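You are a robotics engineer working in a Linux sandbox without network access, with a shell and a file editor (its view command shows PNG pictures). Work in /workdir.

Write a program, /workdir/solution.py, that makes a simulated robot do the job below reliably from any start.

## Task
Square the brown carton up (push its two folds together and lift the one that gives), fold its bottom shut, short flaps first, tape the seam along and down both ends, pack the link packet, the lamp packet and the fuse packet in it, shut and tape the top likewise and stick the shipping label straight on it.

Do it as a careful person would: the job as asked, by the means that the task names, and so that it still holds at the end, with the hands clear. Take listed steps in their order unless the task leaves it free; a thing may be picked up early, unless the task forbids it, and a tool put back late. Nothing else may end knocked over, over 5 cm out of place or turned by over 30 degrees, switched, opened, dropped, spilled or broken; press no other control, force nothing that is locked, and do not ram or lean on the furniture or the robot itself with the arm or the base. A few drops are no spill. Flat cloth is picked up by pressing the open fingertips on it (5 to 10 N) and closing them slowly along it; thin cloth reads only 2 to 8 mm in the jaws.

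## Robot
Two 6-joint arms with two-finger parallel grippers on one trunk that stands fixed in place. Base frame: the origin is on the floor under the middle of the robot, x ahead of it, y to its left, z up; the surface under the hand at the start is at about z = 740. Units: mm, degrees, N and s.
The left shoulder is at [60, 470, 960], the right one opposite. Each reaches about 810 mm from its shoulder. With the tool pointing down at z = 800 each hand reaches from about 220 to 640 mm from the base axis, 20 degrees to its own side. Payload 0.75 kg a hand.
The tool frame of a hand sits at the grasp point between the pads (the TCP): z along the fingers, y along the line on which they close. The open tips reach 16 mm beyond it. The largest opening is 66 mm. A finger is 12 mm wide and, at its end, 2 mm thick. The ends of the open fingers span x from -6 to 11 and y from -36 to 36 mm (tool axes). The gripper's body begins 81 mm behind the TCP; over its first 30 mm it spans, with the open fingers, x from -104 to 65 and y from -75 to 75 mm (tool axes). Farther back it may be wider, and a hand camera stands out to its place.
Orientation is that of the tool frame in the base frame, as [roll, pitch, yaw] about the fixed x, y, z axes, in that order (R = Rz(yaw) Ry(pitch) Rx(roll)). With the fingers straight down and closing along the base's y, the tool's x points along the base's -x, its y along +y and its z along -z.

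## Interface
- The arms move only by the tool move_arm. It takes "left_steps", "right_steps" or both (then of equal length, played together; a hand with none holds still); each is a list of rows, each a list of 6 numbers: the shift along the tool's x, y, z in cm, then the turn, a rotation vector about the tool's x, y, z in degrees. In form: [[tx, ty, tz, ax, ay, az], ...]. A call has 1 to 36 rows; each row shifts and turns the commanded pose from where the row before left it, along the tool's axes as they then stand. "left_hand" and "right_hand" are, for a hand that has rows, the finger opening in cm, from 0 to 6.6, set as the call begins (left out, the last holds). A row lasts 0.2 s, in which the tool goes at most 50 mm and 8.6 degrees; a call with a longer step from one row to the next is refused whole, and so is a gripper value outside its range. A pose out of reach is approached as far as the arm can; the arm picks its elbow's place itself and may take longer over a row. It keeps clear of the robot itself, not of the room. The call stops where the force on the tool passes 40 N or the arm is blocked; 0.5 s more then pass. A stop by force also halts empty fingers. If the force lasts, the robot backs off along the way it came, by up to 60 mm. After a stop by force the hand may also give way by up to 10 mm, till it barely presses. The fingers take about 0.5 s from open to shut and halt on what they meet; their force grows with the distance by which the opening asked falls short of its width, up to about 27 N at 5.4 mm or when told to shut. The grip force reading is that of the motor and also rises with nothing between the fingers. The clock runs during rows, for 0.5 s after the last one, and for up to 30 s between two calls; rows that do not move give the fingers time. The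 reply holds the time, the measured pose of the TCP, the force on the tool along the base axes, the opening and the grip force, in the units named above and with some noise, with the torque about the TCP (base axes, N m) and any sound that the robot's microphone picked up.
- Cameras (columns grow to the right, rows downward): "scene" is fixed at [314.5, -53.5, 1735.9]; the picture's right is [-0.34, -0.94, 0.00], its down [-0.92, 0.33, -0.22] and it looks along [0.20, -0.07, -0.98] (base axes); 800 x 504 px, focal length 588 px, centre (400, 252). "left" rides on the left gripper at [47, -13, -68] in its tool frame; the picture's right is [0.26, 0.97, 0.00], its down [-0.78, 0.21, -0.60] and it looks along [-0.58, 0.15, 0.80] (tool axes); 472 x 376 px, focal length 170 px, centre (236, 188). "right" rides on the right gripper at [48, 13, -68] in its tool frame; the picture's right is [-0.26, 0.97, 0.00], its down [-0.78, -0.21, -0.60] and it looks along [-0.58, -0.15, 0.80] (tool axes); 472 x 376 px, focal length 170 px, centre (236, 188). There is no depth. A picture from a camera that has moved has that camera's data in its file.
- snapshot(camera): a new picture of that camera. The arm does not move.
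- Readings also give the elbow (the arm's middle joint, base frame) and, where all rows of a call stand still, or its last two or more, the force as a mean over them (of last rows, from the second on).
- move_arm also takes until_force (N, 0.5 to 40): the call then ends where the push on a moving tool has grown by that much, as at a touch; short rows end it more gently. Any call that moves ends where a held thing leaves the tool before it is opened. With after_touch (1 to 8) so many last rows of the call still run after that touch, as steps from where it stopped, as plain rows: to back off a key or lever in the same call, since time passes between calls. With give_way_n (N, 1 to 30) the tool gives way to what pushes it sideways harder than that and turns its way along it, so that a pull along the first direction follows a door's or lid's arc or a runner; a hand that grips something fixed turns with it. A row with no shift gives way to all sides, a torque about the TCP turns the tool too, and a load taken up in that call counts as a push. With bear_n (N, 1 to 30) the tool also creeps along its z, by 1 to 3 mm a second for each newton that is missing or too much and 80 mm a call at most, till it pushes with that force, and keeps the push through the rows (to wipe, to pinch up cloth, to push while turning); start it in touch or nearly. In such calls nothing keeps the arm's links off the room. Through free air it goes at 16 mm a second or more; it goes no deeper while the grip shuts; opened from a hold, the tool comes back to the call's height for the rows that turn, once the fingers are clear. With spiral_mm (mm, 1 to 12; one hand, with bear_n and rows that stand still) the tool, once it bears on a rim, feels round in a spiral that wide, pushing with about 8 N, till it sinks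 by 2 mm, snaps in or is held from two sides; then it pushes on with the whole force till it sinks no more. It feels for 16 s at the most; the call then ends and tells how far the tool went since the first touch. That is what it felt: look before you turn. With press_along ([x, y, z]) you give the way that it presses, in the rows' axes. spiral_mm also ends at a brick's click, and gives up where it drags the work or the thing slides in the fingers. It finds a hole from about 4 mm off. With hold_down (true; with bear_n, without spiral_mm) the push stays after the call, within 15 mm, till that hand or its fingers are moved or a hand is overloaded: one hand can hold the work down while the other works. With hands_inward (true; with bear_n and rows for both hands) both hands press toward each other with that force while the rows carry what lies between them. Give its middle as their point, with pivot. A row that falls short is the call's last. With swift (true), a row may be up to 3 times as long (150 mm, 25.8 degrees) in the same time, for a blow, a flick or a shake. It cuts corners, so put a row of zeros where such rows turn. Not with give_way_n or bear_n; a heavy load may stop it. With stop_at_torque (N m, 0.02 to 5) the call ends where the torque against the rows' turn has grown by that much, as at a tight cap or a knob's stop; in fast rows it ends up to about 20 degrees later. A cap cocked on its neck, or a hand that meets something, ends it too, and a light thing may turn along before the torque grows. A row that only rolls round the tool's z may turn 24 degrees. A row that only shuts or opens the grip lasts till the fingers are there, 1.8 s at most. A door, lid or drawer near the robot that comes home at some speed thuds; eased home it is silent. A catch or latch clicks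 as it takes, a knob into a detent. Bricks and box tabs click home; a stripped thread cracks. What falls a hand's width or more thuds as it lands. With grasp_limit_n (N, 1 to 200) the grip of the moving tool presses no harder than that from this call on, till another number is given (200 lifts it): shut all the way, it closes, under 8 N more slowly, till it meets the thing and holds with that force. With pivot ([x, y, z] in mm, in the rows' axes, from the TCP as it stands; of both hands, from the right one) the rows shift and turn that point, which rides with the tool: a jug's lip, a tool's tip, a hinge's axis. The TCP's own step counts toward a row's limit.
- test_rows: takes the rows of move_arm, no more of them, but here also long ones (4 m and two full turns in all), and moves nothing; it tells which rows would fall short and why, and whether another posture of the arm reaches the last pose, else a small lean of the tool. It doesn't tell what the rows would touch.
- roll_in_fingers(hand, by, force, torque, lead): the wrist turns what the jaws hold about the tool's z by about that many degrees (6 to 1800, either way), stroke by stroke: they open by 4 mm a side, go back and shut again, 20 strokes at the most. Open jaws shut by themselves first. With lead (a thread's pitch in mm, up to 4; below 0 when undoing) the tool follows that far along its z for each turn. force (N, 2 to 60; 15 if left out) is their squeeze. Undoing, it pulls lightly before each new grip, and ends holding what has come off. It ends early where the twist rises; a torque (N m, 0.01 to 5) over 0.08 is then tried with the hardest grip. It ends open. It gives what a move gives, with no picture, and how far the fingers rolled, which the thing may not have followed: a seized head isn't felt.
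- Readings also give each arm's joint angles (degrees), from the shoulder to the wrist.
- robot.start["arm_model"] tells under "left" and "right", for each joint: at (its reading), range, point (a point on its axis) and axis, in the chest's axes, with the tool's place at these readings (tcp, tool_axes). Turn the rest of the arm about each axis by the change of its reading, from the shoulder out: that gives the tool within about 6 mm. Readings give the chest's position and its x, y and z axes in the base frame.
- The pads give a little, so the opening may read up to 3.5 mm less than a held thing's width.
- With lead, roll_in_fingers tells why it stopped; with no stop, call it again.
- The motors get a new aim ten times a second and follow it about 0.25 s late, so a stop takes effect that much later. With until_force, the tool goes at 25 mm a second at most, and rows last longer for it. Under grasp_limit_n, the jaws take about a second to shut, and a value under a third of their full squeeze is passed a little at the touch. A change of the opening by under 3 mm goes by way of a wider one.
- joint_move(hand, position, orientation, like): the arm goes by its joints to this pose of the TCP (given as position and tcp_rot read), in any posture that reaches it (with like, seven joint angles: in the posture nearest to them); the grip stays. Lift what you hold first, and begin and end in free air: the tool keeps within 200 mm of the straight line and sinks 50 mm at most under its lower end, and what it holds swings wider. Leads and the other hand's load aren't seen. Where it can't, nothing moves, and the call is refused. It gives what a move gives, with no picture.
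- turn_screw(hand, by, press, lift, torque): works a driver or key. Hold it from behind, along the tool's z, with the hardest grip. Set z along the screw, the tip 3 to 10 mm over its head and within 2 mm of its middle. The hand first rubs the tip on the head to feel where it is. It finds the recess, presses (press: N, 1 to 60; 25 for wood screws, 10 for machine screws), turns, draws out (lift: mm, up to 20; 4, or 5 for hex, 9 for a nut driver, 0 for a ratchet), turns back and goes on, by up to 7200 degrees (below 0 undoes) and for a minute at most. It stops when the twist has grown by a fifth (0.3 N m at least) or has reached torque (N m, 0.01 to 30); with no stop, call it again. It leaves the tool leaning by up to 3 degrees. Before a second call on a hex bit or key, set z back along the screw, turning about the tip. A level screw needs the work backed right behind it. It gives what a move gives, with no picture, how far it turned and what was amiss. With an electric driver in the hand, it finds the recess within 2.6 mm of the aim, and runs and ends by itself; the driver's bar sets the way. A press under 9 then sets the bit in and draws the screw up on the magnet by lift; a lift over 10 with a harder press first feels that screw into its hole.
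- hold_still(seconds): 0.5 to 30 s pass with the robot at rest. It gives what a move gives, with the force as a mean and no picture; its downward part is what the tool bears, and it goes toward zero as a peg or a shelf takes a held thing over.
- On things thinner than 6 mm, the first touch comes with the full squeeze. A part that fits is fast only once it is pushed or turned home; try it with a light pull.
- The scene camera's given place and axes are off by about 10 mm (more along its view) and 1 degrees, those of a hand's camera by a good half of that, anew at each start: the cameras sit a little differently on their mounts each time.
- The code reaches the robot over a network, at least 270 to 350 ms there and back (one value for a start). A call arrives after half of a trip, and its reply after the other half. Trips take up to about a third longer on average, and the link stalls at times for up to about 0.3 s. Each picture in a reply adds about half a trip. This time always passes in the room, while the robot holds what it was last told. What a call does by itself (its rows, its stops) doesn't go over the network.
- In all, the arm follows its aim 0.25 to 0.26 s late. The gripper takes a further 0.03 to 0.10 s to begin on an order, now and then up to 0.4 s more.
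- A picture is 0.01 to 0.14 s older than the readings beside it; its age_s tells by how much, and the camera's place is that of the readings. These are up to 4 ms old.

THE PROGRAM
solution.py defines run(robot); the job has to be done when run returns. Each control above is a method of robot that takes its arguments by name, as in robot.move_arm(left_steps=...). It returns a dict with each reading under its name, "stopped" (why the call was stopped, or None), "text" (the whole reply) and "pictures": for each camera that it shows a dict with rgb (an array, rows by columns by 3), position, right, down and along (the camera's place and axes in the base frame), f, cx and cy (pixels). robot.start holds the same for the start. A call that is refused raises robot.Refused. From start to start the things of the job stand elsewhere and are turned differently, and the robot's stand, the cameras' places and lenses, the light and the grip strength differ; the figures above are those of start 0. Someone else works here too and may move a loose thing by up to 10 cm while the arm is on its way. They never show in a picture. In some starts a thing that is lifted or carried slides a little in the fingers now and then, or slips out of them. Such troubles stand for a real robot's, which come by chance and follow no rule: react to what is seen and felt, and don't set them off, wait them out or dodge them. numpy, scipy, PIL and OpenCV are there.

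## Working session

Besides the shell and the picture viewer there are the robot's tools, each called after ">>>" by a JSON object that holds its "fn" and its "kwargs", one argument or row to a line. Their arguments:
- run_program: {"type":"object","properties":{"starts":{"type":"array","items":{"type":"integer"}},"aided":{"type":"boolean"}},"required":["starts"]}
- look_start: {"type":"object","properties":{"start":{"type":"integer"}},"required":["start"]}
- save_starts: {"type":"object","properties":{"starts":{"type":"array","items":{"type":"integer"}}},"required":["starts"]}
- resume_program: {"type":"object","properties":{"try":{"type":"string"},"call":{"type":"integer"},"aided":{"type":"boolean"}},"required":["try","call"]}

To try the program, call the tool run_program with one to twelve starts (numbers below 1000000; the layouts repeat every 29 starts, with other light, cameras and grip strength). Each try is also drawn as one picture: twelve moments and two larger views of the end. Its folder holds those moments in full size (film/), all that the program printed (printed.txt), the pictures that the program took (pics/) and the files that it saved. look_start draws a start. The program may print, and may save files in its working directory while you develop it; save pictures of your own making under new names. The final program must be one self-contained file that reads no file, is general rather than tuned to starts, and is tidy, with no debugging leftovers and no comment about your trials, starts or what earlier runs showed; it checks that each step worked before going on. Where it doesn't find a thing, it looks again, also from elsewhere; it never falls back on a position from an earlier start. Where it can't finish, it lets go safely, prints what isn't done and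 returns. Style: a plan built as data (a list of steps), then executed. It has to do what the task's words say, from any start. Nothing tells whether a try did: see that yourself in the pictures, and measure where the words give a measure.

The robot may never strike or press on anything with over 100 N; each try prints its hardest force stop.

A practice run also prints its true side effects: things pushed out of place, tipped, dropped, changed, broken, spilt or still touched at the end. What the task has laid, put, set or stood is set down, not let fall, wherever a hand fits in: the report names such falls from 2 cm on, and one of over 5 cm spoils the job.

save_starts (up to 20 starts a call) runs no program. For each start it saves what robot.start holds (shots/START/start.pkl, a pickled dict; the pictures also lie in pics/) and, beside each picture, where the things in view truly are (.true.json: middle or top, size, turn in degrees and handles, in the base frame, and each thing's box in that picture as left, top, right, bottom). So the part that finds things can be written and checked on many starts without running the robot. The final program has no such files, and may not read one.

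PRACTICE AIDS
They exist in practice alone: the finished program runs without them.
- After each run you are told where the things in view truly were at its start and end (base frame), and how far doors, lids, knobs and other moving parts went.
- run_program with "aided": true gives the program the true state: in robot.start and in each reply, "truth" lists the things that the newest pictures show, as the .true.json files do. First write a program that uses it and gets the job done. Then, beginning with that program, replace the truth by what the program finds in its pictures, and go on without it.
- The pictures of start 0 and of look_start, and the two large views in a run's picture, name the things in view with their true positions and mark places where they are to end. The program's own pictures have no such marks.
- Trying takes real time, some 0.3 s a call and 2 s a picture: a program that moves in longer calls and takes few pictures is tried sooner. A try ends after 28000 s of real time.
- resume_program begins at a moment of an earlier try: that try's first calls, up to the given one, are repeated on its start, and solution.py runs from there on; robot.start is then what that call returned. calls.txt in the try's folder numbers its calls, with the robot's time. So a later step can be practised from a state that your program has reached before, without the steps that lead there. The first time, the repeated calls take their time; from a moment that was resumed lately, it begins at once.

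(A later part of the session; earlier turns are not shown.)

```bash
cd /workdir && cat src/c_vision.py src/d_things.py src/e_calibrate.py
```

```text
# ---------------------------------------------------------------- seeing

# Colours as (log red/green, log blue/green), less those of the blue table: pale end, deep end, spread.
COLOURS = {"table": ((0.0, 0.0), (-0.01, 0.01), 0.15), "grey": ((0.2, -0.21), (0.21, -0.22), 0.12),
           "card": ((0.38, -0.49), (0.43, -0.57), 0.145), "tape": ((0.52, -0.78), (0.66, -1.25), 0.125),
           "fuse": ((0.65, -0.7), (0.77, -0.9), 0.13), "lamp": ((0.35, -1.0), (0.39, -2.0), 0.17),
           "link": ((0.58, 0.13), (0.9, 0.45), 0.22), "red": ((0.85, -0.22), (1.7, -0.42), 0.22)}


def camera_pose(picture):
    return pose(picture["position"], aim(picture["along"], x=np.array(picture["right"])))


def sample(image, pixels):
    pixels = np.clip(np.nan_to_num(pixels, nan=-9), -9, 9999).astype(np.float32)
    return cv2.remap(image, pixels[..., 0], pixels[..., 1], cv2.INTER_LINEAR, borderMode=cv2.BORDER_CONSTANT)


class View:
    """A picture, its camera, and what colour each pixel has."""

    def __init__(self, name, picture, balance=None):
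        self.name = name
        self.rgb = picture["rgb"].astype(np.float32)
        self.f, self.centre = picture["f"], np.array([picture["cx"], picture["cy"]]) - 0.5
        self.size = np.array(self.rgb.shape[1::-1])
        self.given = self.camera = camera_pose(picture)
        self.q, self.blockers, self.maps = None, [], {}
        log = np.log(cv2.GaussianBlur(self.rgb, (0, 0), 0.7) + 4)
        tone = np.dstack([log[..., 0] - log[..., 1], log[..., 2] - log[..., 1], log.max(2)])
        self.balance = np.array([-0.16, 0.15, 4.65]) if balance is None else balance
        for spread in (0.16, 0.08, 0.05):
            blue = (np.linalg.norm(tone[..., :2] - self.balance[:2], axis=2) < spread) & (tone[..., 2] > 3.9)
            if blue.sum() > 3000:
                self.balance = np.median(tone[blue], 0)
        self.tone = (tone - self.balance).astype(np.float32)

    def shows(self, kinds):
        """For each pixel, from 0 to 1, how much it looks like any of the kinds named."""
        if kinds not in self.maps:
            light = self.tone[..., 2]
            if " " in kinds:
                value = np.max([self.shows(kind) for kind in kinds.split()], 0)
            elif kinds == "white":
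                value = self.shows("grey") * np.clip((light - 0.1) / 0.15, 0, 1)
            elif kinds == "dark":
                value = np.clip((-light - 0.35) / 0.2, 0, 1) * (1 - self.shows("card tape link"))
            else:
                pale, deep, spread = map(np.float32, COLOURS[kinds])
                colour, run = self.tone[..., :2] - pale, deep - pale
                off = np.linalg.norm(colour - np.clip(colour @ run / (run @ run), 0, 1)[..., None] * run, axis=2)
                value = np.clip(2.5 - 2 * off / spread, 0, 1) * np.clip((light + 1.7) / 0.3, 0, 1)
            self.maps[kinds] = value.astype(np.float32)
        return self.maps[kinds]

    def project(self, points, camera=None):
        p = at(inv(self.camera if camera is None else camera), points)
        return p[..., :2] / np.maximum(p[..., 2:], 1e-3) * self.f + self.centre

    def rays(self, pixels):
        flat = np.column_stack([(pixels - self.centre) / self.f, np.ones(len(pixels))])
        return unit(flat) @ self.camera[:3, :3].T

    def holds(self, pixels, margin=3):
        return ((pixels > margin) & (pixels < self.size - 1 - margin)).all(-1)

    def cover(self, parts, scale=1):
        """The pixels that the parts cover, in a picture so many times smaller."""
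        mask, back = np.zeros(self.size[::-1] // scale, np.uint8), inv(self.camera)
        for solid, T in parts:
            points = at(back @ T, solid.points)
            if points[:, 2].min() < 15:
                points = at(back @ T, solid.skin)
                points = points[points[:, 2] > 15]
            if len(points) > 2:
                pixels = (points[:, :2] / points[:, 2:] * self.f + self.centre + 0.5) / scale - 0.5
                cv2.fillConvexPoly(mask, cv2.convexHull(np.int32(pixels * 16)), 1, shift=4)
        return mask

    def votes(self, kinds, against):
        """For each pixel, from -1 to 1, how it speaks for the kinds; 0 where an arm is in the way."""
        if "free" not in self.maps:
            self.maps["free"] = 1 - np.float32(self.cover(self.blockers))
        return (self.shows(kinds) - (self.shows(against) if against else 1 - self.shows(kinds))) * self.maps["free"]

    def outline(self, parts, spacing=5.0):
        """Points on the outline of the parts: part index, place on it, pixel and outward normal."""
        eye, rows = self.camera[:3, 3], [np.zeros((0, 13))]
        for i, (solid, T) in enumerate(parts):
            for a, b in solid.outline(at(inv(T), eye)):
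                n = max(1, int(np.linalg.norm(b - a) / spacing))
                local = a + (b - a) * ((np.arange(n) + 0.5) / n)[:, None]
                inner = local + 0.01 * (solid.points.mean(0) - local)
                rows.append(np.column_stack([np.full(n, i), local, at(T, local),
                                             at(T, local + unit(b - a)), at(T, inner)]))
        rows = np.vstack(rows)
        rows = rows[self.holds(self.project(rows[:, 4:7]))]
        pixel, onward, inner = (self.project(rows[:, k:k + 3]) for k in (4, 7, 10))
        normal = unit(onward - pixel)[:, ::-1] * (1, -1)
        normal *= -np.sign(((inner - pixel) * normal).sum(1))[:, None]
        clear = np.ones(len(rows), bool)
        for out in (0.3, 3.0):
            clear &= np.isinf(cast(parts, eye, self.rays(pixel + out * normal)))
        if self.blockers:
            away = np.linalg.norm(rows[:, 4:7] - eye, axis=1)
            for out in (-4.0, 4.0):
                clear &= cast(self.blockers, eye, self.rays(pixel + out * normal)) > away
        return rows[clear, 0].astype(int), rows[clear, 1:4], pixel[clear], normal[clear]

    def marks(self, parts, inside, outside, reach, spacing=5.0):
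        """Where the outline is really seen, within reach pixels: like outline, with the share found."""
        index, local, pixel, normal = self.outline(parts, spacing)
        if not len(index):
            return index, local, pixel, normal, 0
        along = np.arange(-reach - 4, reach + 4.1, 0.5)
        line = pixel[:, None] + along[None, :, None] * normal[:, None]
        own = sample(self.shows(inside), line)
        other = sample(self.shows(outside) if outside else 1 - self.shows(inside), line)
        k = np.arange(8, len(along) - 8)
        step = np.mean([other[:, k + j] - other[:, k - j] for j in range(1, 7)], 0)
        score = np.minimum(step, np.max([own[:, k - j] for j in range(3, 9)], 0)) - 0.15 * abs(along[k]) / reach
        shift, found = along[k[score.argmax(1)]], score.max(1) > 0.45
        for _ in range(2):
            strip = sample(self.rgb, pixel[:, None] + (shift[:, None] + np.arange(-2.5, 2.6, 0.5))[..., None] * normal[:, None])
            if inside != "white":
                strip = strip - strip.mean(2, keepdims=True)
            change = strip[:, -1:] - strip[:, :1]
            share = ((strip - strip[:, :1]) * change).sum(2) / ((change ** 2).sum(2) + 1e-3)
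            shift = shift + np.clip(2.75 - 0.5 * share.sum(1), -1, 1)
        seen = pixel + shift[:, None] * normal
        found &= self.holds(seen)
        return index[found], local[found], seen[found], normal[found], len(found)


def misses(view, poses, marks, camera=None):
    """Pixels by which the marked outline points miss where they were seen."""
    index, local, seen, normal, _ = marks
    T = np.asarray(poses)[index]
    points = np.einsum("nij,nj->ni", T[:, :3, :3], local) + T[:, :3, 3]
    return ((view.project(points, camera) - seen) * normal).sum(1)


def robust(residual, x, scale, rounds=4):
    """Gauss-Newton steps on pixel misses that heed outliers little; x is in units of its spread."""
    for _ in range(rounds):
        miss = residual(x)
        J = np.column_stack([(residual(x + 1e-3 * e) - miss) * 1e3 for e in np.eye(len(x))])
        weight = 0.15 / scale ** 2 / (1 + (miss / scale) ** 2)
        x = x - np.linalg.solve(J.T @ (J * weight[:, None]) + np.eye(len(x)), J.T @ (weight * miss) + x)
    return x


def fit(views, build, guess, spread, inside, outside="table", reaches=(8, 5, 3)):
    """Fit a model's numbers to its outline; gives the share of the outline that agrees, and them."""
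    guess, spread = np.asarray(guess, float), np.asarray(spread, float)
    x = np.zeros(len(guess))
    for reach in reaches:
        marks = [view.marks(build(guess + x * spread), inside, outside, reach) for view in views]

        def residual(x, marks=marks):
            poses = [T for _, T in build(guess + x * spread)]
            return np.concatenate([misses(view, poses, m) for view, m in zip(views, marks)])
        x = robust(residual, x, reach / 4, 3)
    return (abs(residual(x)) < 1.5).sum() / max(40, sum(m[-1] for m in marks)), guess + x * spread


def best_fit(views, build, guesses, *how):
    return max((fit(views, build, guess, *how) for guess in guesses), key=lambda found: found[0])


def climb(score, guess, spread):
    """The numbers near a guess that score best."""
    guess, spread = np.asarray(guess, float), np.asarray(spread, float)
    x, best = np.zeros(len(guess)), score(guess)
    for step in (1.0, 1.0, 0.5, 0.5, 0.25, 0.25, 0.12, 0.12):
        for move in np.eye(len(x))[spread > 0] * step:
            for way in (move, -move):
                while (tried := score(guess + (x + way) * spread) - 0.002 * abs(x + way).sum()) > best:
                    x, best = x + way, tried
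    return guess + x * spread


def align(views, build, guess, spread, inside, outside):
    """Bring a model's numbers near their true values by what it covers in the pictures."""
    votes = [cv2.resize(view.votes(inside, outside), view.size // 2, interpolation=cv2.INTER_AREA)
             / (view.cover(build(guess), 2).sum() + 200.0) for view in views]

    def score(numbers):
        parts = build(numbers)
        return sum(vote[view.cover(parts, 2) > 0].sum() for view, vote in zip(views, votes))

    return climb(score, guess, spread)


def search(views, kinds, height, shape, yaws, area, against="table"):
    """Places and turns on the table at which a flat shape, given as polygons, fits a colour: the best first."""
    cell = 4.0
    xs, ys = np.arange(*area[0], cell), np.arange(*area[1], cell)
    grid = np.stack(np.broadcast_arrays(xs[None, :], ys[:, None], TABLE + height), -1)
    votes = np.array([sample(view.votes(kinds, against), view.project(grid)) for view in views])
    evidence = (votes.sum(0) / np.maximum(abs(votes).sum(0), 1)).astype(np.float32)
    half = int(max(np.linalg.norm(p, axis=1).max() for p in shape) / cell) + 5
    scores = []
    for yaw in yaws:
        stamp = np.zeros((2 * half + 1, 2 * half + 1), np.float32)
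        for polygon in shape:
            cv2.fillPoly(stamp, [np.int32((polygon @ spin(Z * yaw)[:2, :2].T / cell + half) * 16)], 1, shift=4)
        rim = cv2.dilate(stamp, np.ones((7, 7))) - stamp
        scores.append(cv2.filter2D(evidence, -1, 0.6 * stamp / stamp.sum() - 0.4 * rim / rim.sum(),
                                   borderType=cv2.BORDER_CONSTANT))
    scores, found = np.array(scores), []
    for _ in range(3):
        turn, row, column = np.unravel_index(scores.argmax(), scores.shape)
        found.append(np.array([xs[column], ys[row], yaws[turn]]))
        scores[:, np.linalg.norm(grid - grid[row, column], axis=2) < 70] = -1
    return found


def oblong(xs, ys):
    return np.array([(xs[0], ys[0]), (xs[1], ys[0]), (xs[1], ys[1]), (xs[0], ys[1])], float)


# ---------------------------------------------------------------- the things

LONG, WIDE, CARD, FLAP = 200.0, 140.0, 3.5, 71.5     # the carton's inner size, board and flaps
WALLS = (("front", LONG, 48.0), ("right", WIDE, 44.0), ("back", LONG, 48.0), ("left", WIDE, 44.0))
WALL_SOLIDS = [block((0, length), (-half, half), (-CARD, 0)) for _, length, half in WALLS]
FLAP_SOLIDS = {end: [block((3, length - 3), (0, end * FLAP), (-CARD, 0)) for _, length, _ in WALLS]
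               for end in (-1, 1)}
FLAT_SKEW = 2.2
FLAT_SHAPE = [oblong((-170, 170), (-119, 119))]
PACKETS = {"link": (50.0, 110.0, 35.0), "lamp": (52.0, 85.0, 38.0), "fuse": (45.0, 85.0, 30.0)}
PACKET_SOLIDS = {name: block((-w / 2, w / 2), (-l / 2, l / 2), (0, h)) for name, (w, l, h) in PACKETS.items()}
TABLE_SOLID = block((0, 1000), (-1000, 0), (-0.01, 0))
HOLLOW = block((-101, 101), (-44, 44), (-71, 71))
# The gun lies on its side plate: x toward its head, z up.
HANDLE = Solid([(x, -17 + a * y, 29 + b * z) for x in (-152, -27) for y, z in ((11, 12), (8, 15))
                for a, b in itertools.product((1, -1), repeat=2)])
TAPE_ROLL, ROLLER = disc(35, 5, 57, (6, 54)), disc(143, -51, 11, (6, 54), 12)
PLATE = Solid([(x, y, z) for z in (0, 5)
               for x, y in ((-42, 21), (69, 20), (149, -51), (144, -59), (0, -40), (-42, -30))])
GUN = [HANDLE, TAPE_ROLL, ROLLER, PLATE]
# The label on its feeder: x along the label, away from the end that stands out.
FEEDER_TOP = 75.0
LABEL, FEEDER = block((-50, 50), (-30, 30), (-0.3, 0.3)), block((-28, 92), (-60, 60), (-FEEDER_TOP, -0.5))


def carton_parts(T, skew=FLAT_SKEW, bottom=(0, 0, 0, 0), top=(0, 0, 0, 0)):
    """Walls, bottom flaps and top flaps. T lies on the front wall's outer face, y toward the top."""
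    hinge, walls = T @ pose((-LONG / 2, 0, CARD)), []
    for (_, length, _), bend in zip(WALLS, (skew, 180 - skew) * 2):
        walls.append(hinge)
        hinge = hinge @ pose(X * length, spin(-Y * bend))
    parts = list(zip(WALL_SOLIDS, walls))
    for end, angles in ((-1, bottom), (1, top)):
        parts += [(solid, wall @ pose(Y * end * half, spin(X * end * angle)))
                  for solid, wall, (_, _, half), angle in zip(FLAP_SOLIDS[end], walls, WALLS, angles)]
    return parts


# A carton's state: where its middle is, its yaw, its roll about its length, its skew, its flaps.
PLACE, ROLL, SKEW, FLAPS = slice(0, 3), 3, 4, {-1: slice(5, 9), 1: slice(9, 13)}


def carton_model(state):
    """The pose of the middle of a carton that rests on the table, and its parts."""
    skew = np.radians(state[SKEW])
    middle = on_table(*state[PLACE]) @ pose(R=spin(X * state[ROLL]))
    corner = pose((-WIDE / 2 * np.cos(skew), 0, -CARD - WIDE / 2 * np.sin(skew)))
    parts = carton_parts(middle @ corner, state[SKEW], state[FLAPS[-1]], state[FLAPS[1]])
    lift = pose(Z * (TABLE - min(at(T, solid.points)[:, 2].min() for solid, T in parts)))
    return lift @ middle, [(solid, lift @ T) for solid, T in parts]


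def carton_shape(state):
    """The carton's parts with its hollow filled in when it stands, as that is too dark to see through."""
    middle, parts = carton_model(state)
    return parts + [(HOLLOW, middle)] * bool(abs(state[ROLL]) > 45)


FLAT_PARTS = carton_parts(pose(-WIDE / 2 * X))


def flat_parts(place):
    T = on_table(*place)
    return [(solid, T @ part) for solid, part in FLAT_PARTS]


def flat_state(place):
    return np.r_[place, 0, FLAT_SKEW, np.zeros(8)]


def with_flaps(state, end, angle):
    """The state with one end's long flaps at an angle and its short ones folded in."""
    state = state.copy()
    state[FLAPS[end]] = angle, max(angle, 75), angle, max(angle, 75)
    return state


def resting(name, place):
    """A packet's pose. Its place may go on with how high it rests and its turns about its width and length."""
    x, y, yaw, lift, pitch, roll = np.r_[place, 0, 0, 0][:6]
    T = pose(R=spin(X * pitch) @ spin(Y * roll)) @ pose(-Z * PACKETS[name][2] / 2)
    return on_table(x, y, yaw, max(lift, 0) - at(T, PACKET_SOLIDS[name].points)[:, 2].min()) @ T


def parts_of(name, place):
    if name in PACKETS:
        return [(PACKET_SOLIDS[name], resting(name, place))]
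    return placed(GUN, on_table(*place)) if name == "gun" else placed([LABEL, FEEDER], on_table(*place, FEEDER_TOP))


def find_flat(views):
    return search(views, "card", 10, FLAT_SHAPE, np.arange(-175, 5, 5), ((200, 800), (-600, 300)))[0]


def find_packet(views, name):
    """How well a packet is seen, and where: flat on the table or, failing that, tumbled or on top of something."""
    def guesses(*turns):
        width, length, height = np.ptp(skin(build((0, 0, 0, 0, *turns))), axis=0)
        shape = [oblong((-width / 2, width / 2), (-length / 2, length / 2))]
        return search(views, name, height, shape, np.arange(-90, 90, 7.5), ((180, 760), (-420, 420)), "table card")[:2]

    def aligned(places, spread):
        places = [align(views, build, place, 2 * np.array(spread), name, "table card") for place in places]
        return best_fit(views, build, places, spread, name, None)

    build = functools.partial(parts_of, name)
    share, place = best_fit(views, build, guesses(0, 0), (10, 10, 6), name, None)
    if share < 0.8:
        share, place = aligned([place + turn * Z for turn in (0, 45, 90, 135)], (8, 8, 6))
    if share < 0.7:
        tumbled = [np.r_[guess + turn * Z, 0, turns] for turns in ((0, 0), (0, 90), (90, 0))
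                   for guess in guesses(*turns)[:1] for turn in (0, 60, 120)]
        odd = aligned(tumbled, (8, 8, 6, 8, 5, 5))
        if odd[0] > max(share + 0.15, 0.55):
            return odd
    return share, fit(views, build, place, (3, 3, 2), name, reaches=(3,))[1]


def find_gun(views):
    shape = [cv2.convexHull(np.float32(solid.points[:, :2]))[:, 0] for solid in GUN[:2]]
    guesses = search(views, "red tape", 48, shape, np.arange(-180, 180, 6), ((200, 800), (-780, -250)), "table card")
    share, place = best_fit(views, lambda p: parts_of("gun", p)[:2], guesses[:2], (10, 10, 4), "red tape", None)
    return 1.5 * share, place


def find_label(views):
    guesses = search(views, "white", FEEDER_TOP, [oblong((-50, 50), (-30, 30))], np.arange(-60, 61, 5),
                     ((380, 760), (-100, 260)), "dark")
    share, place = best_fit(views, lambda p: parts_of("label", p)[:1], guesses, (10, 10, 4), "white", "dark")
    return 1.5 * share, fit(views, lambda p: parts_of("label", p)[:1], place, (10, 10, 4), "white", None)[1]


FINDERS = {"gun": find_gun, "label": find_label,
           **{name: functools.partial(find_packet, name=name) for name in PACKETS}}


# ---------------------------------------------------------------- calibration

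ARM_SPREAD = np.array([1.2, 0.5, 0.5, 3, 2, 3, 4, 4, 2, 0.3, 0.3, 0.7, 0.7, 1.0, 0.3, 0.3, 0.3])
SCENE_SPREAD = np.array([8, 8, 20, 0.8, 0.8, 0.8])
FINGERS_SEEN = np.array([0, 15, 80.0])      # about where a hand camera sees its own fingers


def mount_from_fingers(arm, views):
    """Where a hand's camera sits, from the outline of its own open fingers."""
    light = np.mean([np.minimum(view.rgb.max(2), 140) for view in views], 0).astype(np.float32)
    view = View(arm.name, {"rgb": views[0].rgb, "f": views[0].f, "cx": views[0].centre[0] + 0.5,
                           "cy": views[0].centre[1] + 0.5, "position": arm.given_mount[:3, 3],
                           "along": arm.given_mount[:3, 2], "right": arm.given_mount[:3, 0]})
    _, points, _, normal = view.outline([(finger_end(arm.opening, side), np.eye(4)) for side in (1, -1)], 1.5)
    points, normal = points[points[:, 2] > -19], normal[points[:, 2] > -19]
    shift = np.zeros(3)
    for step, count, width in ((1.5, 12, 4.0), (0.5, 5, 2.0), (0.15, 5, 1.0)):
        span = step * np.arange(-count, count + 1)
        shifts = shift + np.array(list(itertools.product(span, span, 2 * span)))
        seen = at(inv(arm.given_mount), points)[None] - shifts[:, None]
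        pixels = seen[..., :2] / seen[..., 2:] * view.f + view.centre
        contrast = sample(light, pixels + width * normal) - sample(light, pixels - width * normal)
        shift = shifts[(contrast * view.holds(pixels, 5)).sum(1).argmax()]
    return arm.given_mount @ pose(shift)


def calibrate(body, views):
    """Fit the joint offsets and camera places to the carton, the packets and the table's edges.

    Gives the places found and, for each view, the share of the carton's outline that agrees.
    """
    mounts = {name: mount_from_fingers(arm, [v for v in views if v.name == name])
              for name, arm in body.arms.items()}
    things = {"carton": (flat_parts, find_flat(views), "card", "table", 8)}
    for name in PACKETS:
        things[name] = (functools.partial(parts_of, name), find_packet(views, name)[1], name, "table", 8)
    corner = search(views, "table", 0, [oblong((0, 400), (-800, 0))], np.arange(-12, 13, 2),
                    ((100, 700), (-560, 560)), "grey")[0]
    things["table"] = (lambda p: [(TABLE_SOLID, on_table(*p))], corner, "table", "grey", 25)

    def unpack(x):
        for k, (name, arm) in enumerate(body.arms.items()):
            v = x[17 * k:17 * k + 17] * ARM_SPREAD
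            arm.offset = v[:6]
            arm.base = pose(v[6:9]) @ about(arm.shoulder, (v[9], v[10], 0))
            arm.mount = mounts[name] @ pose(v[11:14]) @ about(FINGERS_SEEN, v[14:17])
        shift = x[34:40] * SCENE_SPREAD
        for view in views:
            arm = body.arms.get(view.name)
            view.camera = arm.place(view.q) @ arm.mount if arm else view.given @ pose(shift[:3], spin(shift[3:]))
        return {name: thing[1] + x[40 + 3 * k:43 + 3 * k] * (30, 30, 8)
                for k, (name, thing) in enumerate(things.items())}

    x = np.zeros(40 + 3 * len(things))
    for reach in (30, 24, 16, 10, 6, 4, 3):
        places = unpack(x)
        marks = {name: [view.marks(build(places[name]), inside, outside, reach, spacing) for view in views]
                 for name, (build, _, inside, outside, spacing) in things.items()}

        def residual(x, marks=marks):
            poses = {name: np.array([T for _, T in things[name][0](p)]) for name, p in unpack(x).items()}
            return np.concatenate([misses(view, poses[name], m)
                                   for name in things for view, m in zip(views, marks[name]) if len(m[0])])
        x = robust(residual, x, reach / 6, 3)
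    places = unpack(x)
    poses = [T for _, T in flat_parts(places["carton"])]
    shares = [((abs(misses(view, poses, m)) < 1).sum() + 5) / (m[-1] + 5) for view, m in zip(views, marks["carton"])]
    return places, np.array(shares)
```

```bash
cd /workdir && cat src/f_bench.py src/g_carton.py
```

```text
# ---------------------------------------------------------------- the bench

SURVEY = {"left": ((430, 150, 920, 45, -135, -135), (440, 70, 940, 45, -60, -60), (400, -30, 900, 30, -60, -90),
                   (340, 210, 930, 45, -60, 135), (500, -30, 910, 45, -90, 90), (310, -100, 930, 30, -60, 45)),
          "right": ((460, -470, 970, 30, -105, 120), (330, -260, 920, 30, -15, 45), (420, -20, 920, 30, -30, 30),
                    (460, -370, 920, 30, 60, -105), (390, -40, 910, 15, 150, -45), (420, -200, 910, 30, 165, -90))}
# Places from which a hand's camera overlooks its side of the table.
LOOKOUTS = {"left": ((320, 190, 1010, 0, 0, 0), (400, 230, 1020, 10, -90, -70), (310, 20, 1060, 0, 0, -20)),
            "right": ((330, -480, 1000, 0, 0, 0), (440, -440, 1020, 15, 90, 80), (420, -640, 980, 0, 0, 60))}


class Bench(Body):
    """The robot with its cameras, and what it knows of the things on the table."""

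    def __init__(self, robot):
        super().__init__(robot)
        self.balance, self.places, self.taken = {}, {}, {}
        self.scene = self.table = self.carton = None
        self.surveys, self.creased = 0, set()

    def things(self, *but):
        """The solids of what lies on the table; the carton is taken as one lump."""
        parts = [part for name, place in self.places.items() if name not in but for part in parts_of(name, place)]
        if "carton" not in but:
            corners = np.vstack([at(T, solid.points) for solid, T in carton_model(self.carton)[1]])
            parts.append((Solid(corners), np.eye(4)))
        return parts

    def obstacles(self):
        if self.carton is None:
            return super().obstacles() + [(FURNITURE[0], pose(Z * 90))]
        return super().obstacles() + self.things()

    def let_go(self, hand, opening):
        self.grip(**{hand: opening})
        self.arms[hand].held = []
        self.taken.pop(hand, None)

    def look(self, name):
        view = View(name, self.robot.snapshot(camera=name)["pictures"][name], self.balance.get(name))
        self.balance[name] = view.balance
        if name in HANDS:
            arm = self.arms[name]
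            arm.q = view.q = arm.refine(view.given @ inv(arm.given_mount), arm.q)
            view.camera = arm.now @ arm.mount
        elif self.scene is not None:
            view.camera = self.scene
        if self.scene is not None:
            for arm in self.arms.values():
                unseen = [*HAND_SOLIDS, *LINK_SOLIDS.values()] * (arm.name == name)
                view.blockers += [part for part in arm.parts(arm.q) if part[0] not in unseen]
        return view

    def views(self, *names):
        return [self.look(name) for name in ("scene",) + names]

    def survey(self):
        """Look at the table from many places and calibrate arms and cameras on it."""
        self.scene = self.carton = None
        self.park()
        views = self.views(*HANDS)
        for name in HANDS:
            for stand in SURVEY[name]:
                tool = pose(stand[:3] + Z * 15 * self.surveys, tilted(*stand[3:]))
                self.swing({name: self.arms[name].solve(tool, UPRIGHT)})
                views.append(self.look(name))
            self.park(name)
        self.surveys += 1
        places, shares = calibrate(self, views)
        if np.percentile(shares, 20) < 0.3 or np.median(shares) < 0.5:
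            raise Trouble("the pictures of the flat carton do not agree")
        self.scene, self.table = views[0].camera, on_table(*places["table"])
        self.carton = flat_state(places["carton"])
        self.find(*FINDERS)

    def seek(self, hands, judge):
        """Judge pictures from where the hands are, then from elsewhere, till judge is content."""
        if judge(self.views(*hands)):
            return True
        free = [name for name in hands if not self.arms[name].held and not self.arms[name].push.any()]
        for stands in zip(*(LOOKOUTS[name] for name in free)):
            self.reach(**{name: pose(stand[:3], tilted(*stand[3:])) for name, stand in zip(free, stands)},
                       **{name + "_hand": 6.6 for name in free})
            if judge(self.views(*hands)):
                return True
        return False

    def find(self, *names, hands=HANDS):
        """Look where packets, gun or label are now; what is only poorly seen is looked at from elsewhere too."""
        best = dict.fromkeys(names, 0.0)

        def judge(views):
            for name in [name for name in names if best[name] < 0.6]:
                share, place = FINDERS[name](views)
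                if share > max(best[name], 0.4):
                    best[name], self.places[name] = share, place
            return min(best.values()) >= 0.6

        if not self.seek(hands, judge) and not all(best.values()):
            raise Trouble("cannot find the " + " or the ".join(name for name in names if not best[name]))

    def locate(self, *hands, skew=2.0, flaps=0.0, rolls=()):
        """Look where the carton is now and how it is bent; gives how far it is from where it was thought.

        skew and flaps tell how unsure those angles are; rolls are other ways in which it may stand.
        """
        before = self.carton
        spread = np.r_[14, 14, 4, 0, skew, np.zeros(8)]
        spread[FLAPS[self.upper_end]] = flaps = flaps * (self.upper_end in self.creased)

        def judge(views):
            guesses = [np.r_[before[PLACE], roll, before[SKEW:]] for roll in (before[ROLL], *rolls)]
            how = (spread, "card tape", "table grey")
            share, state = best_fit(views, carton_shape, guesses, *how)
            if share < 0.75:
                if flaps > 10:
                    guesses += [with_flaps(before, self.upper_end, angle) for angle in (15, 50, 90)]
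                guesses = [state] + [align(views, carton_shape, guess, *how) for guess in guesses if skew]
                guesses += [flat_state(find_flat(views))] * int(before[ROLL] == 0)
                share, state = best_fit(views, carton_shape, guesses, *how)
            if share > 0.35:
                state[SKEW + 1:] = np.minimum(state[SKEW + 1:], 90)
                self.carton = state if 7 < state[SKEW] < 168 else flat_state(state[PLACE])
            return share > 0.35

        if not self.seek(hands, judge):
            raise Trouble("cannot make out the carton")
        return np.linalg.norm((self.carton - before)[PLACE] * (1, 1, 2))

    @property
    def upper_end(self):
        """-1 while the carton's bottom is up, else 1."""
        return -1 if self.carton[ROLL] < 0 else 1

    @property
    def middle(self):
        return carton_model(self.carton)[0]

    @property
    def rim(self):
        """The middle of the upper long hinges' plane: x to the right along the seam, y away, z up."""
        return pose(self.middle[:3, 3] + 48 * Z, spin(Z * self.carton[2]))


# ---------------------------------------------------------------- squaring and turning the carton

# What the carton sweeps as it is squared, and where the left hand lies meanwhile, from the flat carton's middle.
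SQUARING_ROOM = Solid([(x, y, z) for x, z in ((-170, 0), (170, 0), (170, 150), (-230, 150), (-288, 76))
                       for y in (-120, 120)])
LEFT_LANE = Solid([(x, side * y, z) for x, y in ((-170, 50), (-240, 80), (-295, 80), (-335, 36))
                   for side in (1, -1) for z in (0, 100)])


def stop(x, tilt, up=0.0):
    """The left hand with its fingertips on the table, in the frame of the left fold."""
    return tips_at((x, 0, 10 * np.sin(np.radians(tilt)) + up), tilted(tilt, 0), TOE)


def clamp(middle, out, roll, tilt, up):
    """Both hands' poses with the open fingertips against the carton's two end walls."""
    frame = middle @ pose(Y * up, spin(X * roll))
    return {name: frame @ tips_at(X * side * (LONG / 2 + CARD + out), tilted(tilt, 90 + 90 * side), TOE)
            for name, side in zip(HANDS, (-1, 1))}


class Squaring(Bench):
    """Bringing the flat carton into shape, and turning it over."""

    @property
    def left_fold(self):
        """On the table under the left fold of the lying carton: x toward the right fold."""
        return carton_model(self.carton)[1][0][1] @ pose(-CARD * Z)

    def choose_stations(self):
        """Where the carton is worked on: clear of feeder and gun, and near the robot, where both arms reach."""
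        others = self.things("carton", *PACKETS)

        def cost(place):
            T = on_table(*place)
            parts = [(SQUARING_ROOM, T), (LEFT_LANE, T)] + open_hand(T @ tips_at((190, 0, 5), tilted(30, 180, 90)), 15)
            room = min(clearance(parts, others), clearance(others, parts), at(inv(self.table), T[:3, 3])[0] - 40)
            return 20 * max(0, 18 - room) + abs(place[0] - 365) + abs(place[1] - min(-160, left_edge - 436)) / 2

        (edge, left_edge), feeder = self.table[:2, 3], skin(parts_of("label", self.places["label"]))[:, 0].min()
        taping = np.clip(edge + 92, 368, max(425, edge + 80))
        self.stations = {
            "flat": np.array(min(itertools.product(range(300, 420, 5), range(-195, -100, 5), [-90.0]), key=cost)),
            "turning": np.array([max(np.clip(feeder - 92, 355, 392), edge + 95), -165, -90.0]),
            "taping": np.array([taping, np.interp(taping, (380, 425), (-178, -162)), -90.0]),
            "packing": np.array([min(max(355, edge + 60), feeder - 92), -5, -90.0])}

    def sliding_ways(self):
        """Fingertip poses that slide the flat carton to its place or, if the left hand is too far, nearer to that."""
        def way(place, spot, R):
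            frames = [on_table(*between) for between in np.linspace(self.carton[PLACE], place, 9)]
            return [tips_at(at(T, spot), R, HEEL) for T in [shifted(frames[0], 40 * Z)] + frames]

        for x, y, tilt, toward in itertools.product((-70, -135), (0, -80, 80), (25, 38), (-80, -45)):
            left = way(self.stations["flat"], (x, y, 12), tilted(tilt, toward))
            if self.left.entry(left) is not None and min(
                    clearance(open_hand(tool), self.things("carton") + [(BEAM, pose(8 * X))]) for tool in left) > 8:
                return {"left": left, "right": way(self.stations["flat"], (150, 0, 12), tilted(12, 60))}
        step = (self.stations["flat"] + 15 * Y - self.carton[PLACE]) * (1, 1, 0)
        return {"right": way(self.carton[PLACE] + step * min(1, 70 / np.linalg.norm(step)), (60, 0, 12), tilted(8, 0))}

    def lay_straight(self):
        """Slide the flat carton to the place for squaring."""
        for _ in range(7):
            self.park()
            self.locate(*HANDS, skew=0)
            if abs((self.carton[PLACE] - self.stations["flat"]) / (10, 12, 5)).max() < 1:
                return
            ways = self.sliding_ways()
            self.reach(**ways, **{name + "_hand": 0 for name in ways})
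            if self.locate(skew=0) > 15:
                continue
            self.move(**{name: way[1] for name, way in ways.items()}, speed=60)
            self.move(push={name: -14 * Z for name in ways})
            self.move(**{name: way[2:] for name, way in ways.items()}, speed=70, rest=2, push={
                name: 5.5 * unit(np.diff(np.array(way)[1:, :3, 3], axis=0)) - 14 * Z for name, way in ways.items()})
            self.carton[PLACE] = self.stations["flat"]
            self.withdraw(*ways)
        raise Trouble("the flat carton does not come to lie straight")

    def brace(self, tilt, right, opening):
        """Set the left fingertips on the table against the left fold, and bring the right hand to its first pose.

        right gives that hand's poses in the frame of the fold, which is returned.
        """
        self.reach(left=self.left_fold @ [stop(-25, tilt, 60), stop(0, tilt), stop(0, 55)],
                   right=self.left_fold @ right, left_hand=6.6, right_hand=6.6)
        if self.locate(*HANDS, skew=0.1) > 15:
            raise Trouble("the carton has moved")
        self.move(left=self.left_fold @ stop(-16, tilt, 8), right=self.left_fold @ right[1],
                  right_hand=opening / 10, speed=70)
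        self.settle(*HANDS)
        return self.left_fold

    def push_folds(self):
        """Push the two folds together and lift the right one as it gives, till the walls lean the other way.

        Each hand rests on the table so that its pushing edge is as high as the hinge of its fold.
        """
        opening = (15.5, 14.5, 16.0, 13.5)[self.squeezes % 4]
        edge = TIP + Y * (opening / 2 + 0.6)

        def right(skew, out=0.0, up=0.0):
            return tips_at(LONG * X + spin(-Y * skew) @ X * WIDE + (out, 0, CARD + up), tilted(30, 180, 90), edge)

        def squeeze(force, slope, down=8.0):
            along = fold[:3, :3] @ spin(-Y * slope) @ X
            return {"left": min(force, 19) * along * (1, 1, 0) - down * Z, "right": -force * along}

        def span():
            return np.linalg.norm(at(self.left.now, TOE) - at(self.right.now, edge))

        self.squeezes += 1
        fold = self.brace(23, [right(0, 20, 60), right(0, 12, 14), right(FLAT_SKEW), right(118)], opening)
        self.move(left=fold @ stop(-8, 23), right=fold @ right(FLAT_SKEW, 8),
                  push={name: -3 * Z for name in HANDS}, speed=30, rest=3)
        if self.right.force[2] > 11:
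            self.make_up("right", 3)
        self.move(left=fold @ stop(2, 23), right=fold @ right(FLAT_SKEW, -2), push=squeeze(13, 14, 3), speed=15, rest=2)
        flat = span()
        self.move(right=[fold @ pose(R=spin(-Y * a)) @ right(FLAT_SKEW) for a in (5, 10)],
                  push=squeeze(13, 11), speed=50, rest=1)
        for force in range(16, 35, 3):
            if span() < flat - 5:
                break
            if force > 31:
                self.move(push=squeeze(8, 11))
                self.move(right=fold @ right(FLAT_SKEW), speed=50)
                raise Trouble("the folds do not give")
            self.move(push=squeeze(force, 11), rest=1)
        skews = np.linspace(36, 118, 8)
        self.move(left=[fold @ stop(0, np.interp(a, (20, 95), (28, 55))) for a in skews],
                  right=[fold @ right(a, 0, -1) for a in skews], speed=50, rest=2,
                  push=by_hand([squeeze(np.interp(a, (36, 75), (11, 5)), 0.4 * a) for a in skews]))
        self.move(right=[fold @ right(a) for a in (105, 92, 80)], push=squeeze(0, 0, 0), speed=60)
        self.move(left=fold @ [stop(-20, 55, 8), stop(-70, 45, 100)], right=fold @ [right(70, 25, 10), right(70, 70, 50)])
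        self.carton = np.r_[at(fold, (112, 0, 0))[:2], self.carton[2], 0, 80, np.zeros(8)]

    def overbend(self):
        """Take the upper right edge between two fingers well beyond square and back, so that the creases yield."""
        def top(skew, up=0.0):
            corner = LONG * X + spin(-Y * skew) @ X * WIDE + Z * (2 * CARD + up)
            return tips_at(corner - 24 * X, tilted(np.interp(skew, (100, 145), (25, 5)), 180, 90), TIP + 22 * Y)

        def bend(angles):
            angles = np.linspace(*angles, int(abs(angles[1] - angles[0]) / 9) + 2)
            self.move(right=[fold @ top(a) for a in angles], speed=70, rest=2,
                      push={"right": [-np.interp(a, (70, 110), (3, 8)) * Z for a in angles]})

        start, halfway, skew = self.carton[SKEW], 116, 141
        fold = self.brace(55, [top(start, 50), top(start, 25), top(90), top(skew)], 44)
        self.move(left=fold @ stop(-5, 55, 6), right=fold @ top(start, 8), speed=40)
        self.move(left=fold @ stop(-5, 55), right=fold @ top(start), push={"left": -8 * Z, "right": -3 * Z}, speed=40)
        bend((start, halfway))
        self.move(left=fold @ [stop(-15, 55, 8), stop(-150, 55, 120)], push={"left": 0 * Z})
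        bend((halfway, skew))
        self.wait(1.5)
        self.move(right=[fold @ top(a) for a in np.linspace(skew, 90, 6)] + [fold @ top(90, 50)], speed=70,
                  push={"right": [-force * Z for force in (6, 5, 4, 3, 1, 0, 0)]})
        self.move(right=fold @ tips_at((320, 0, 200), tilted(20, 180, 90)), right_hand=6.6)
        self.carton[:2], self.carton[SKEW] = at(fold, (100, 0, 0))[:2], 90

    def square(self):
        self.locate(*HANDS, skew=15)
        if self.carton[SKEW] == FLAT_SKEW:
            self.lay_straight()
            self.push_folds()
            self.locate(*HANDS, skew=15)
        if self.carton[SKEW] == FLAT_SKEW:
            raise Trouble("the carton has stayed flat")
        for _ in range(4):
            if self.carton[SKEW] > 87:
                break
            self.overbend()
            self.locate(*HANDS, skew=15)
        if abs(self.carton[SKEW] - 90) > 7:
            raise Trouble(f"the carton's corners stand at {self.carton[SKEW]:.0f} degrees")

    def carry(self, place, roll, first=0.0, tilt=40.0, up=10.0, force=10.0):
        """Clamp the carton between both hands, turn it to a roll about its length and set it down at a place.

        The hands begin rolled by about first, lean by tilt and hold it by up toward its top.
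        """
        def way():
            states = np.linspace(self.carton, np.r_[place, roll, self.carton[SKEW:]], 7)
            middles = [shifted(carton_model(state)[0], 14 * Z) for state in states]
            return [self.middle] + middles + [shifted(middles[-1], -14 * Z)]

        def hands(middle, out=0.0, height=0.0):
            return clamp(shifted(middle, height * Z), out, first - before, tilt, up)

        before = self.carton[ROLL]
        for first in first + np.array([0, 10, 20, -10, 30]):
            ways = by_hand([hands(shifted(middle, 12 * X)) for middle in way()])
            if all(self.arms[name].entry(ways[name]) is not None for name in HANDS):
                break
        self.reach(**by_hand([hands(self.middle, 35, 70)] + [hands(middle) for middle in way()]),
                   left_hand=6.6, right_hand=6.6)
        if self.locate(*HANDS) > 20:
            raise Trouble("the carton has moved")
        middles = way()
        self.move(**hands(middles[0], 15))
        self.settle(*HANDS)
        self.move(**hands(middles[0]), speed=40)
        squeezes = [{"left": force * middle[:3, 0], "right": -force * middle[:3, 0]} for middle in middles]
        self.move(push=squeezes[0], rest=1)
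        self.move(**by_hand([hands(middle) for middle in middles]), push=by_hand(squeezes), speed=55, turn=15, rest=1)
        self.carton[:4] = *place, roll
        self.move(push={name: 0 * Z for name in HANDS})
        self.move(**by_hand([hands(middles[-1], 30), hands(middles[-1], 40, 70)]), speed=80)
        self.locate(*HANDS, skew=3, rolls={before} - {roll})

    def is_at(self, station):
        return self.carton[ROLL] != 0 and np.linalg.norm((self.carton[PLACE] - self.stations[station])[:2]) < 50

    def stand(self, station, roll):
        """Have the carton stand at a station: bottom up with a roll of -90, upright with 90."""
        place, turning = self.stations[station], self.stations["turning"]
        turns = {(0, -90): (place, -90, 45), (-90, 90): (turning, 0, -55), (0, 90): (turning, 90, -65)}
        self.locate(*HANDS, flaps=12, rolls={0, self.carton[ROLL] or roll} - {self.carton[ROLL]})
        for _ in range(6):
            if self.carton[ROLL] != roll:
                self.carry(*turns[self.carton[ROLL], roll], tilt=72, up=6 * (self.carton[ROLL] == 0 < roll), force=6)
            elif abs((self.carton[PLACE] - place) / (9, 12, 4)).max() > 1:
                self.carry(place, roll, force=10 + 2 * len(self.packed))
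            else:
                return
        raise Trouble("the carton does not come to stand where it should")
```

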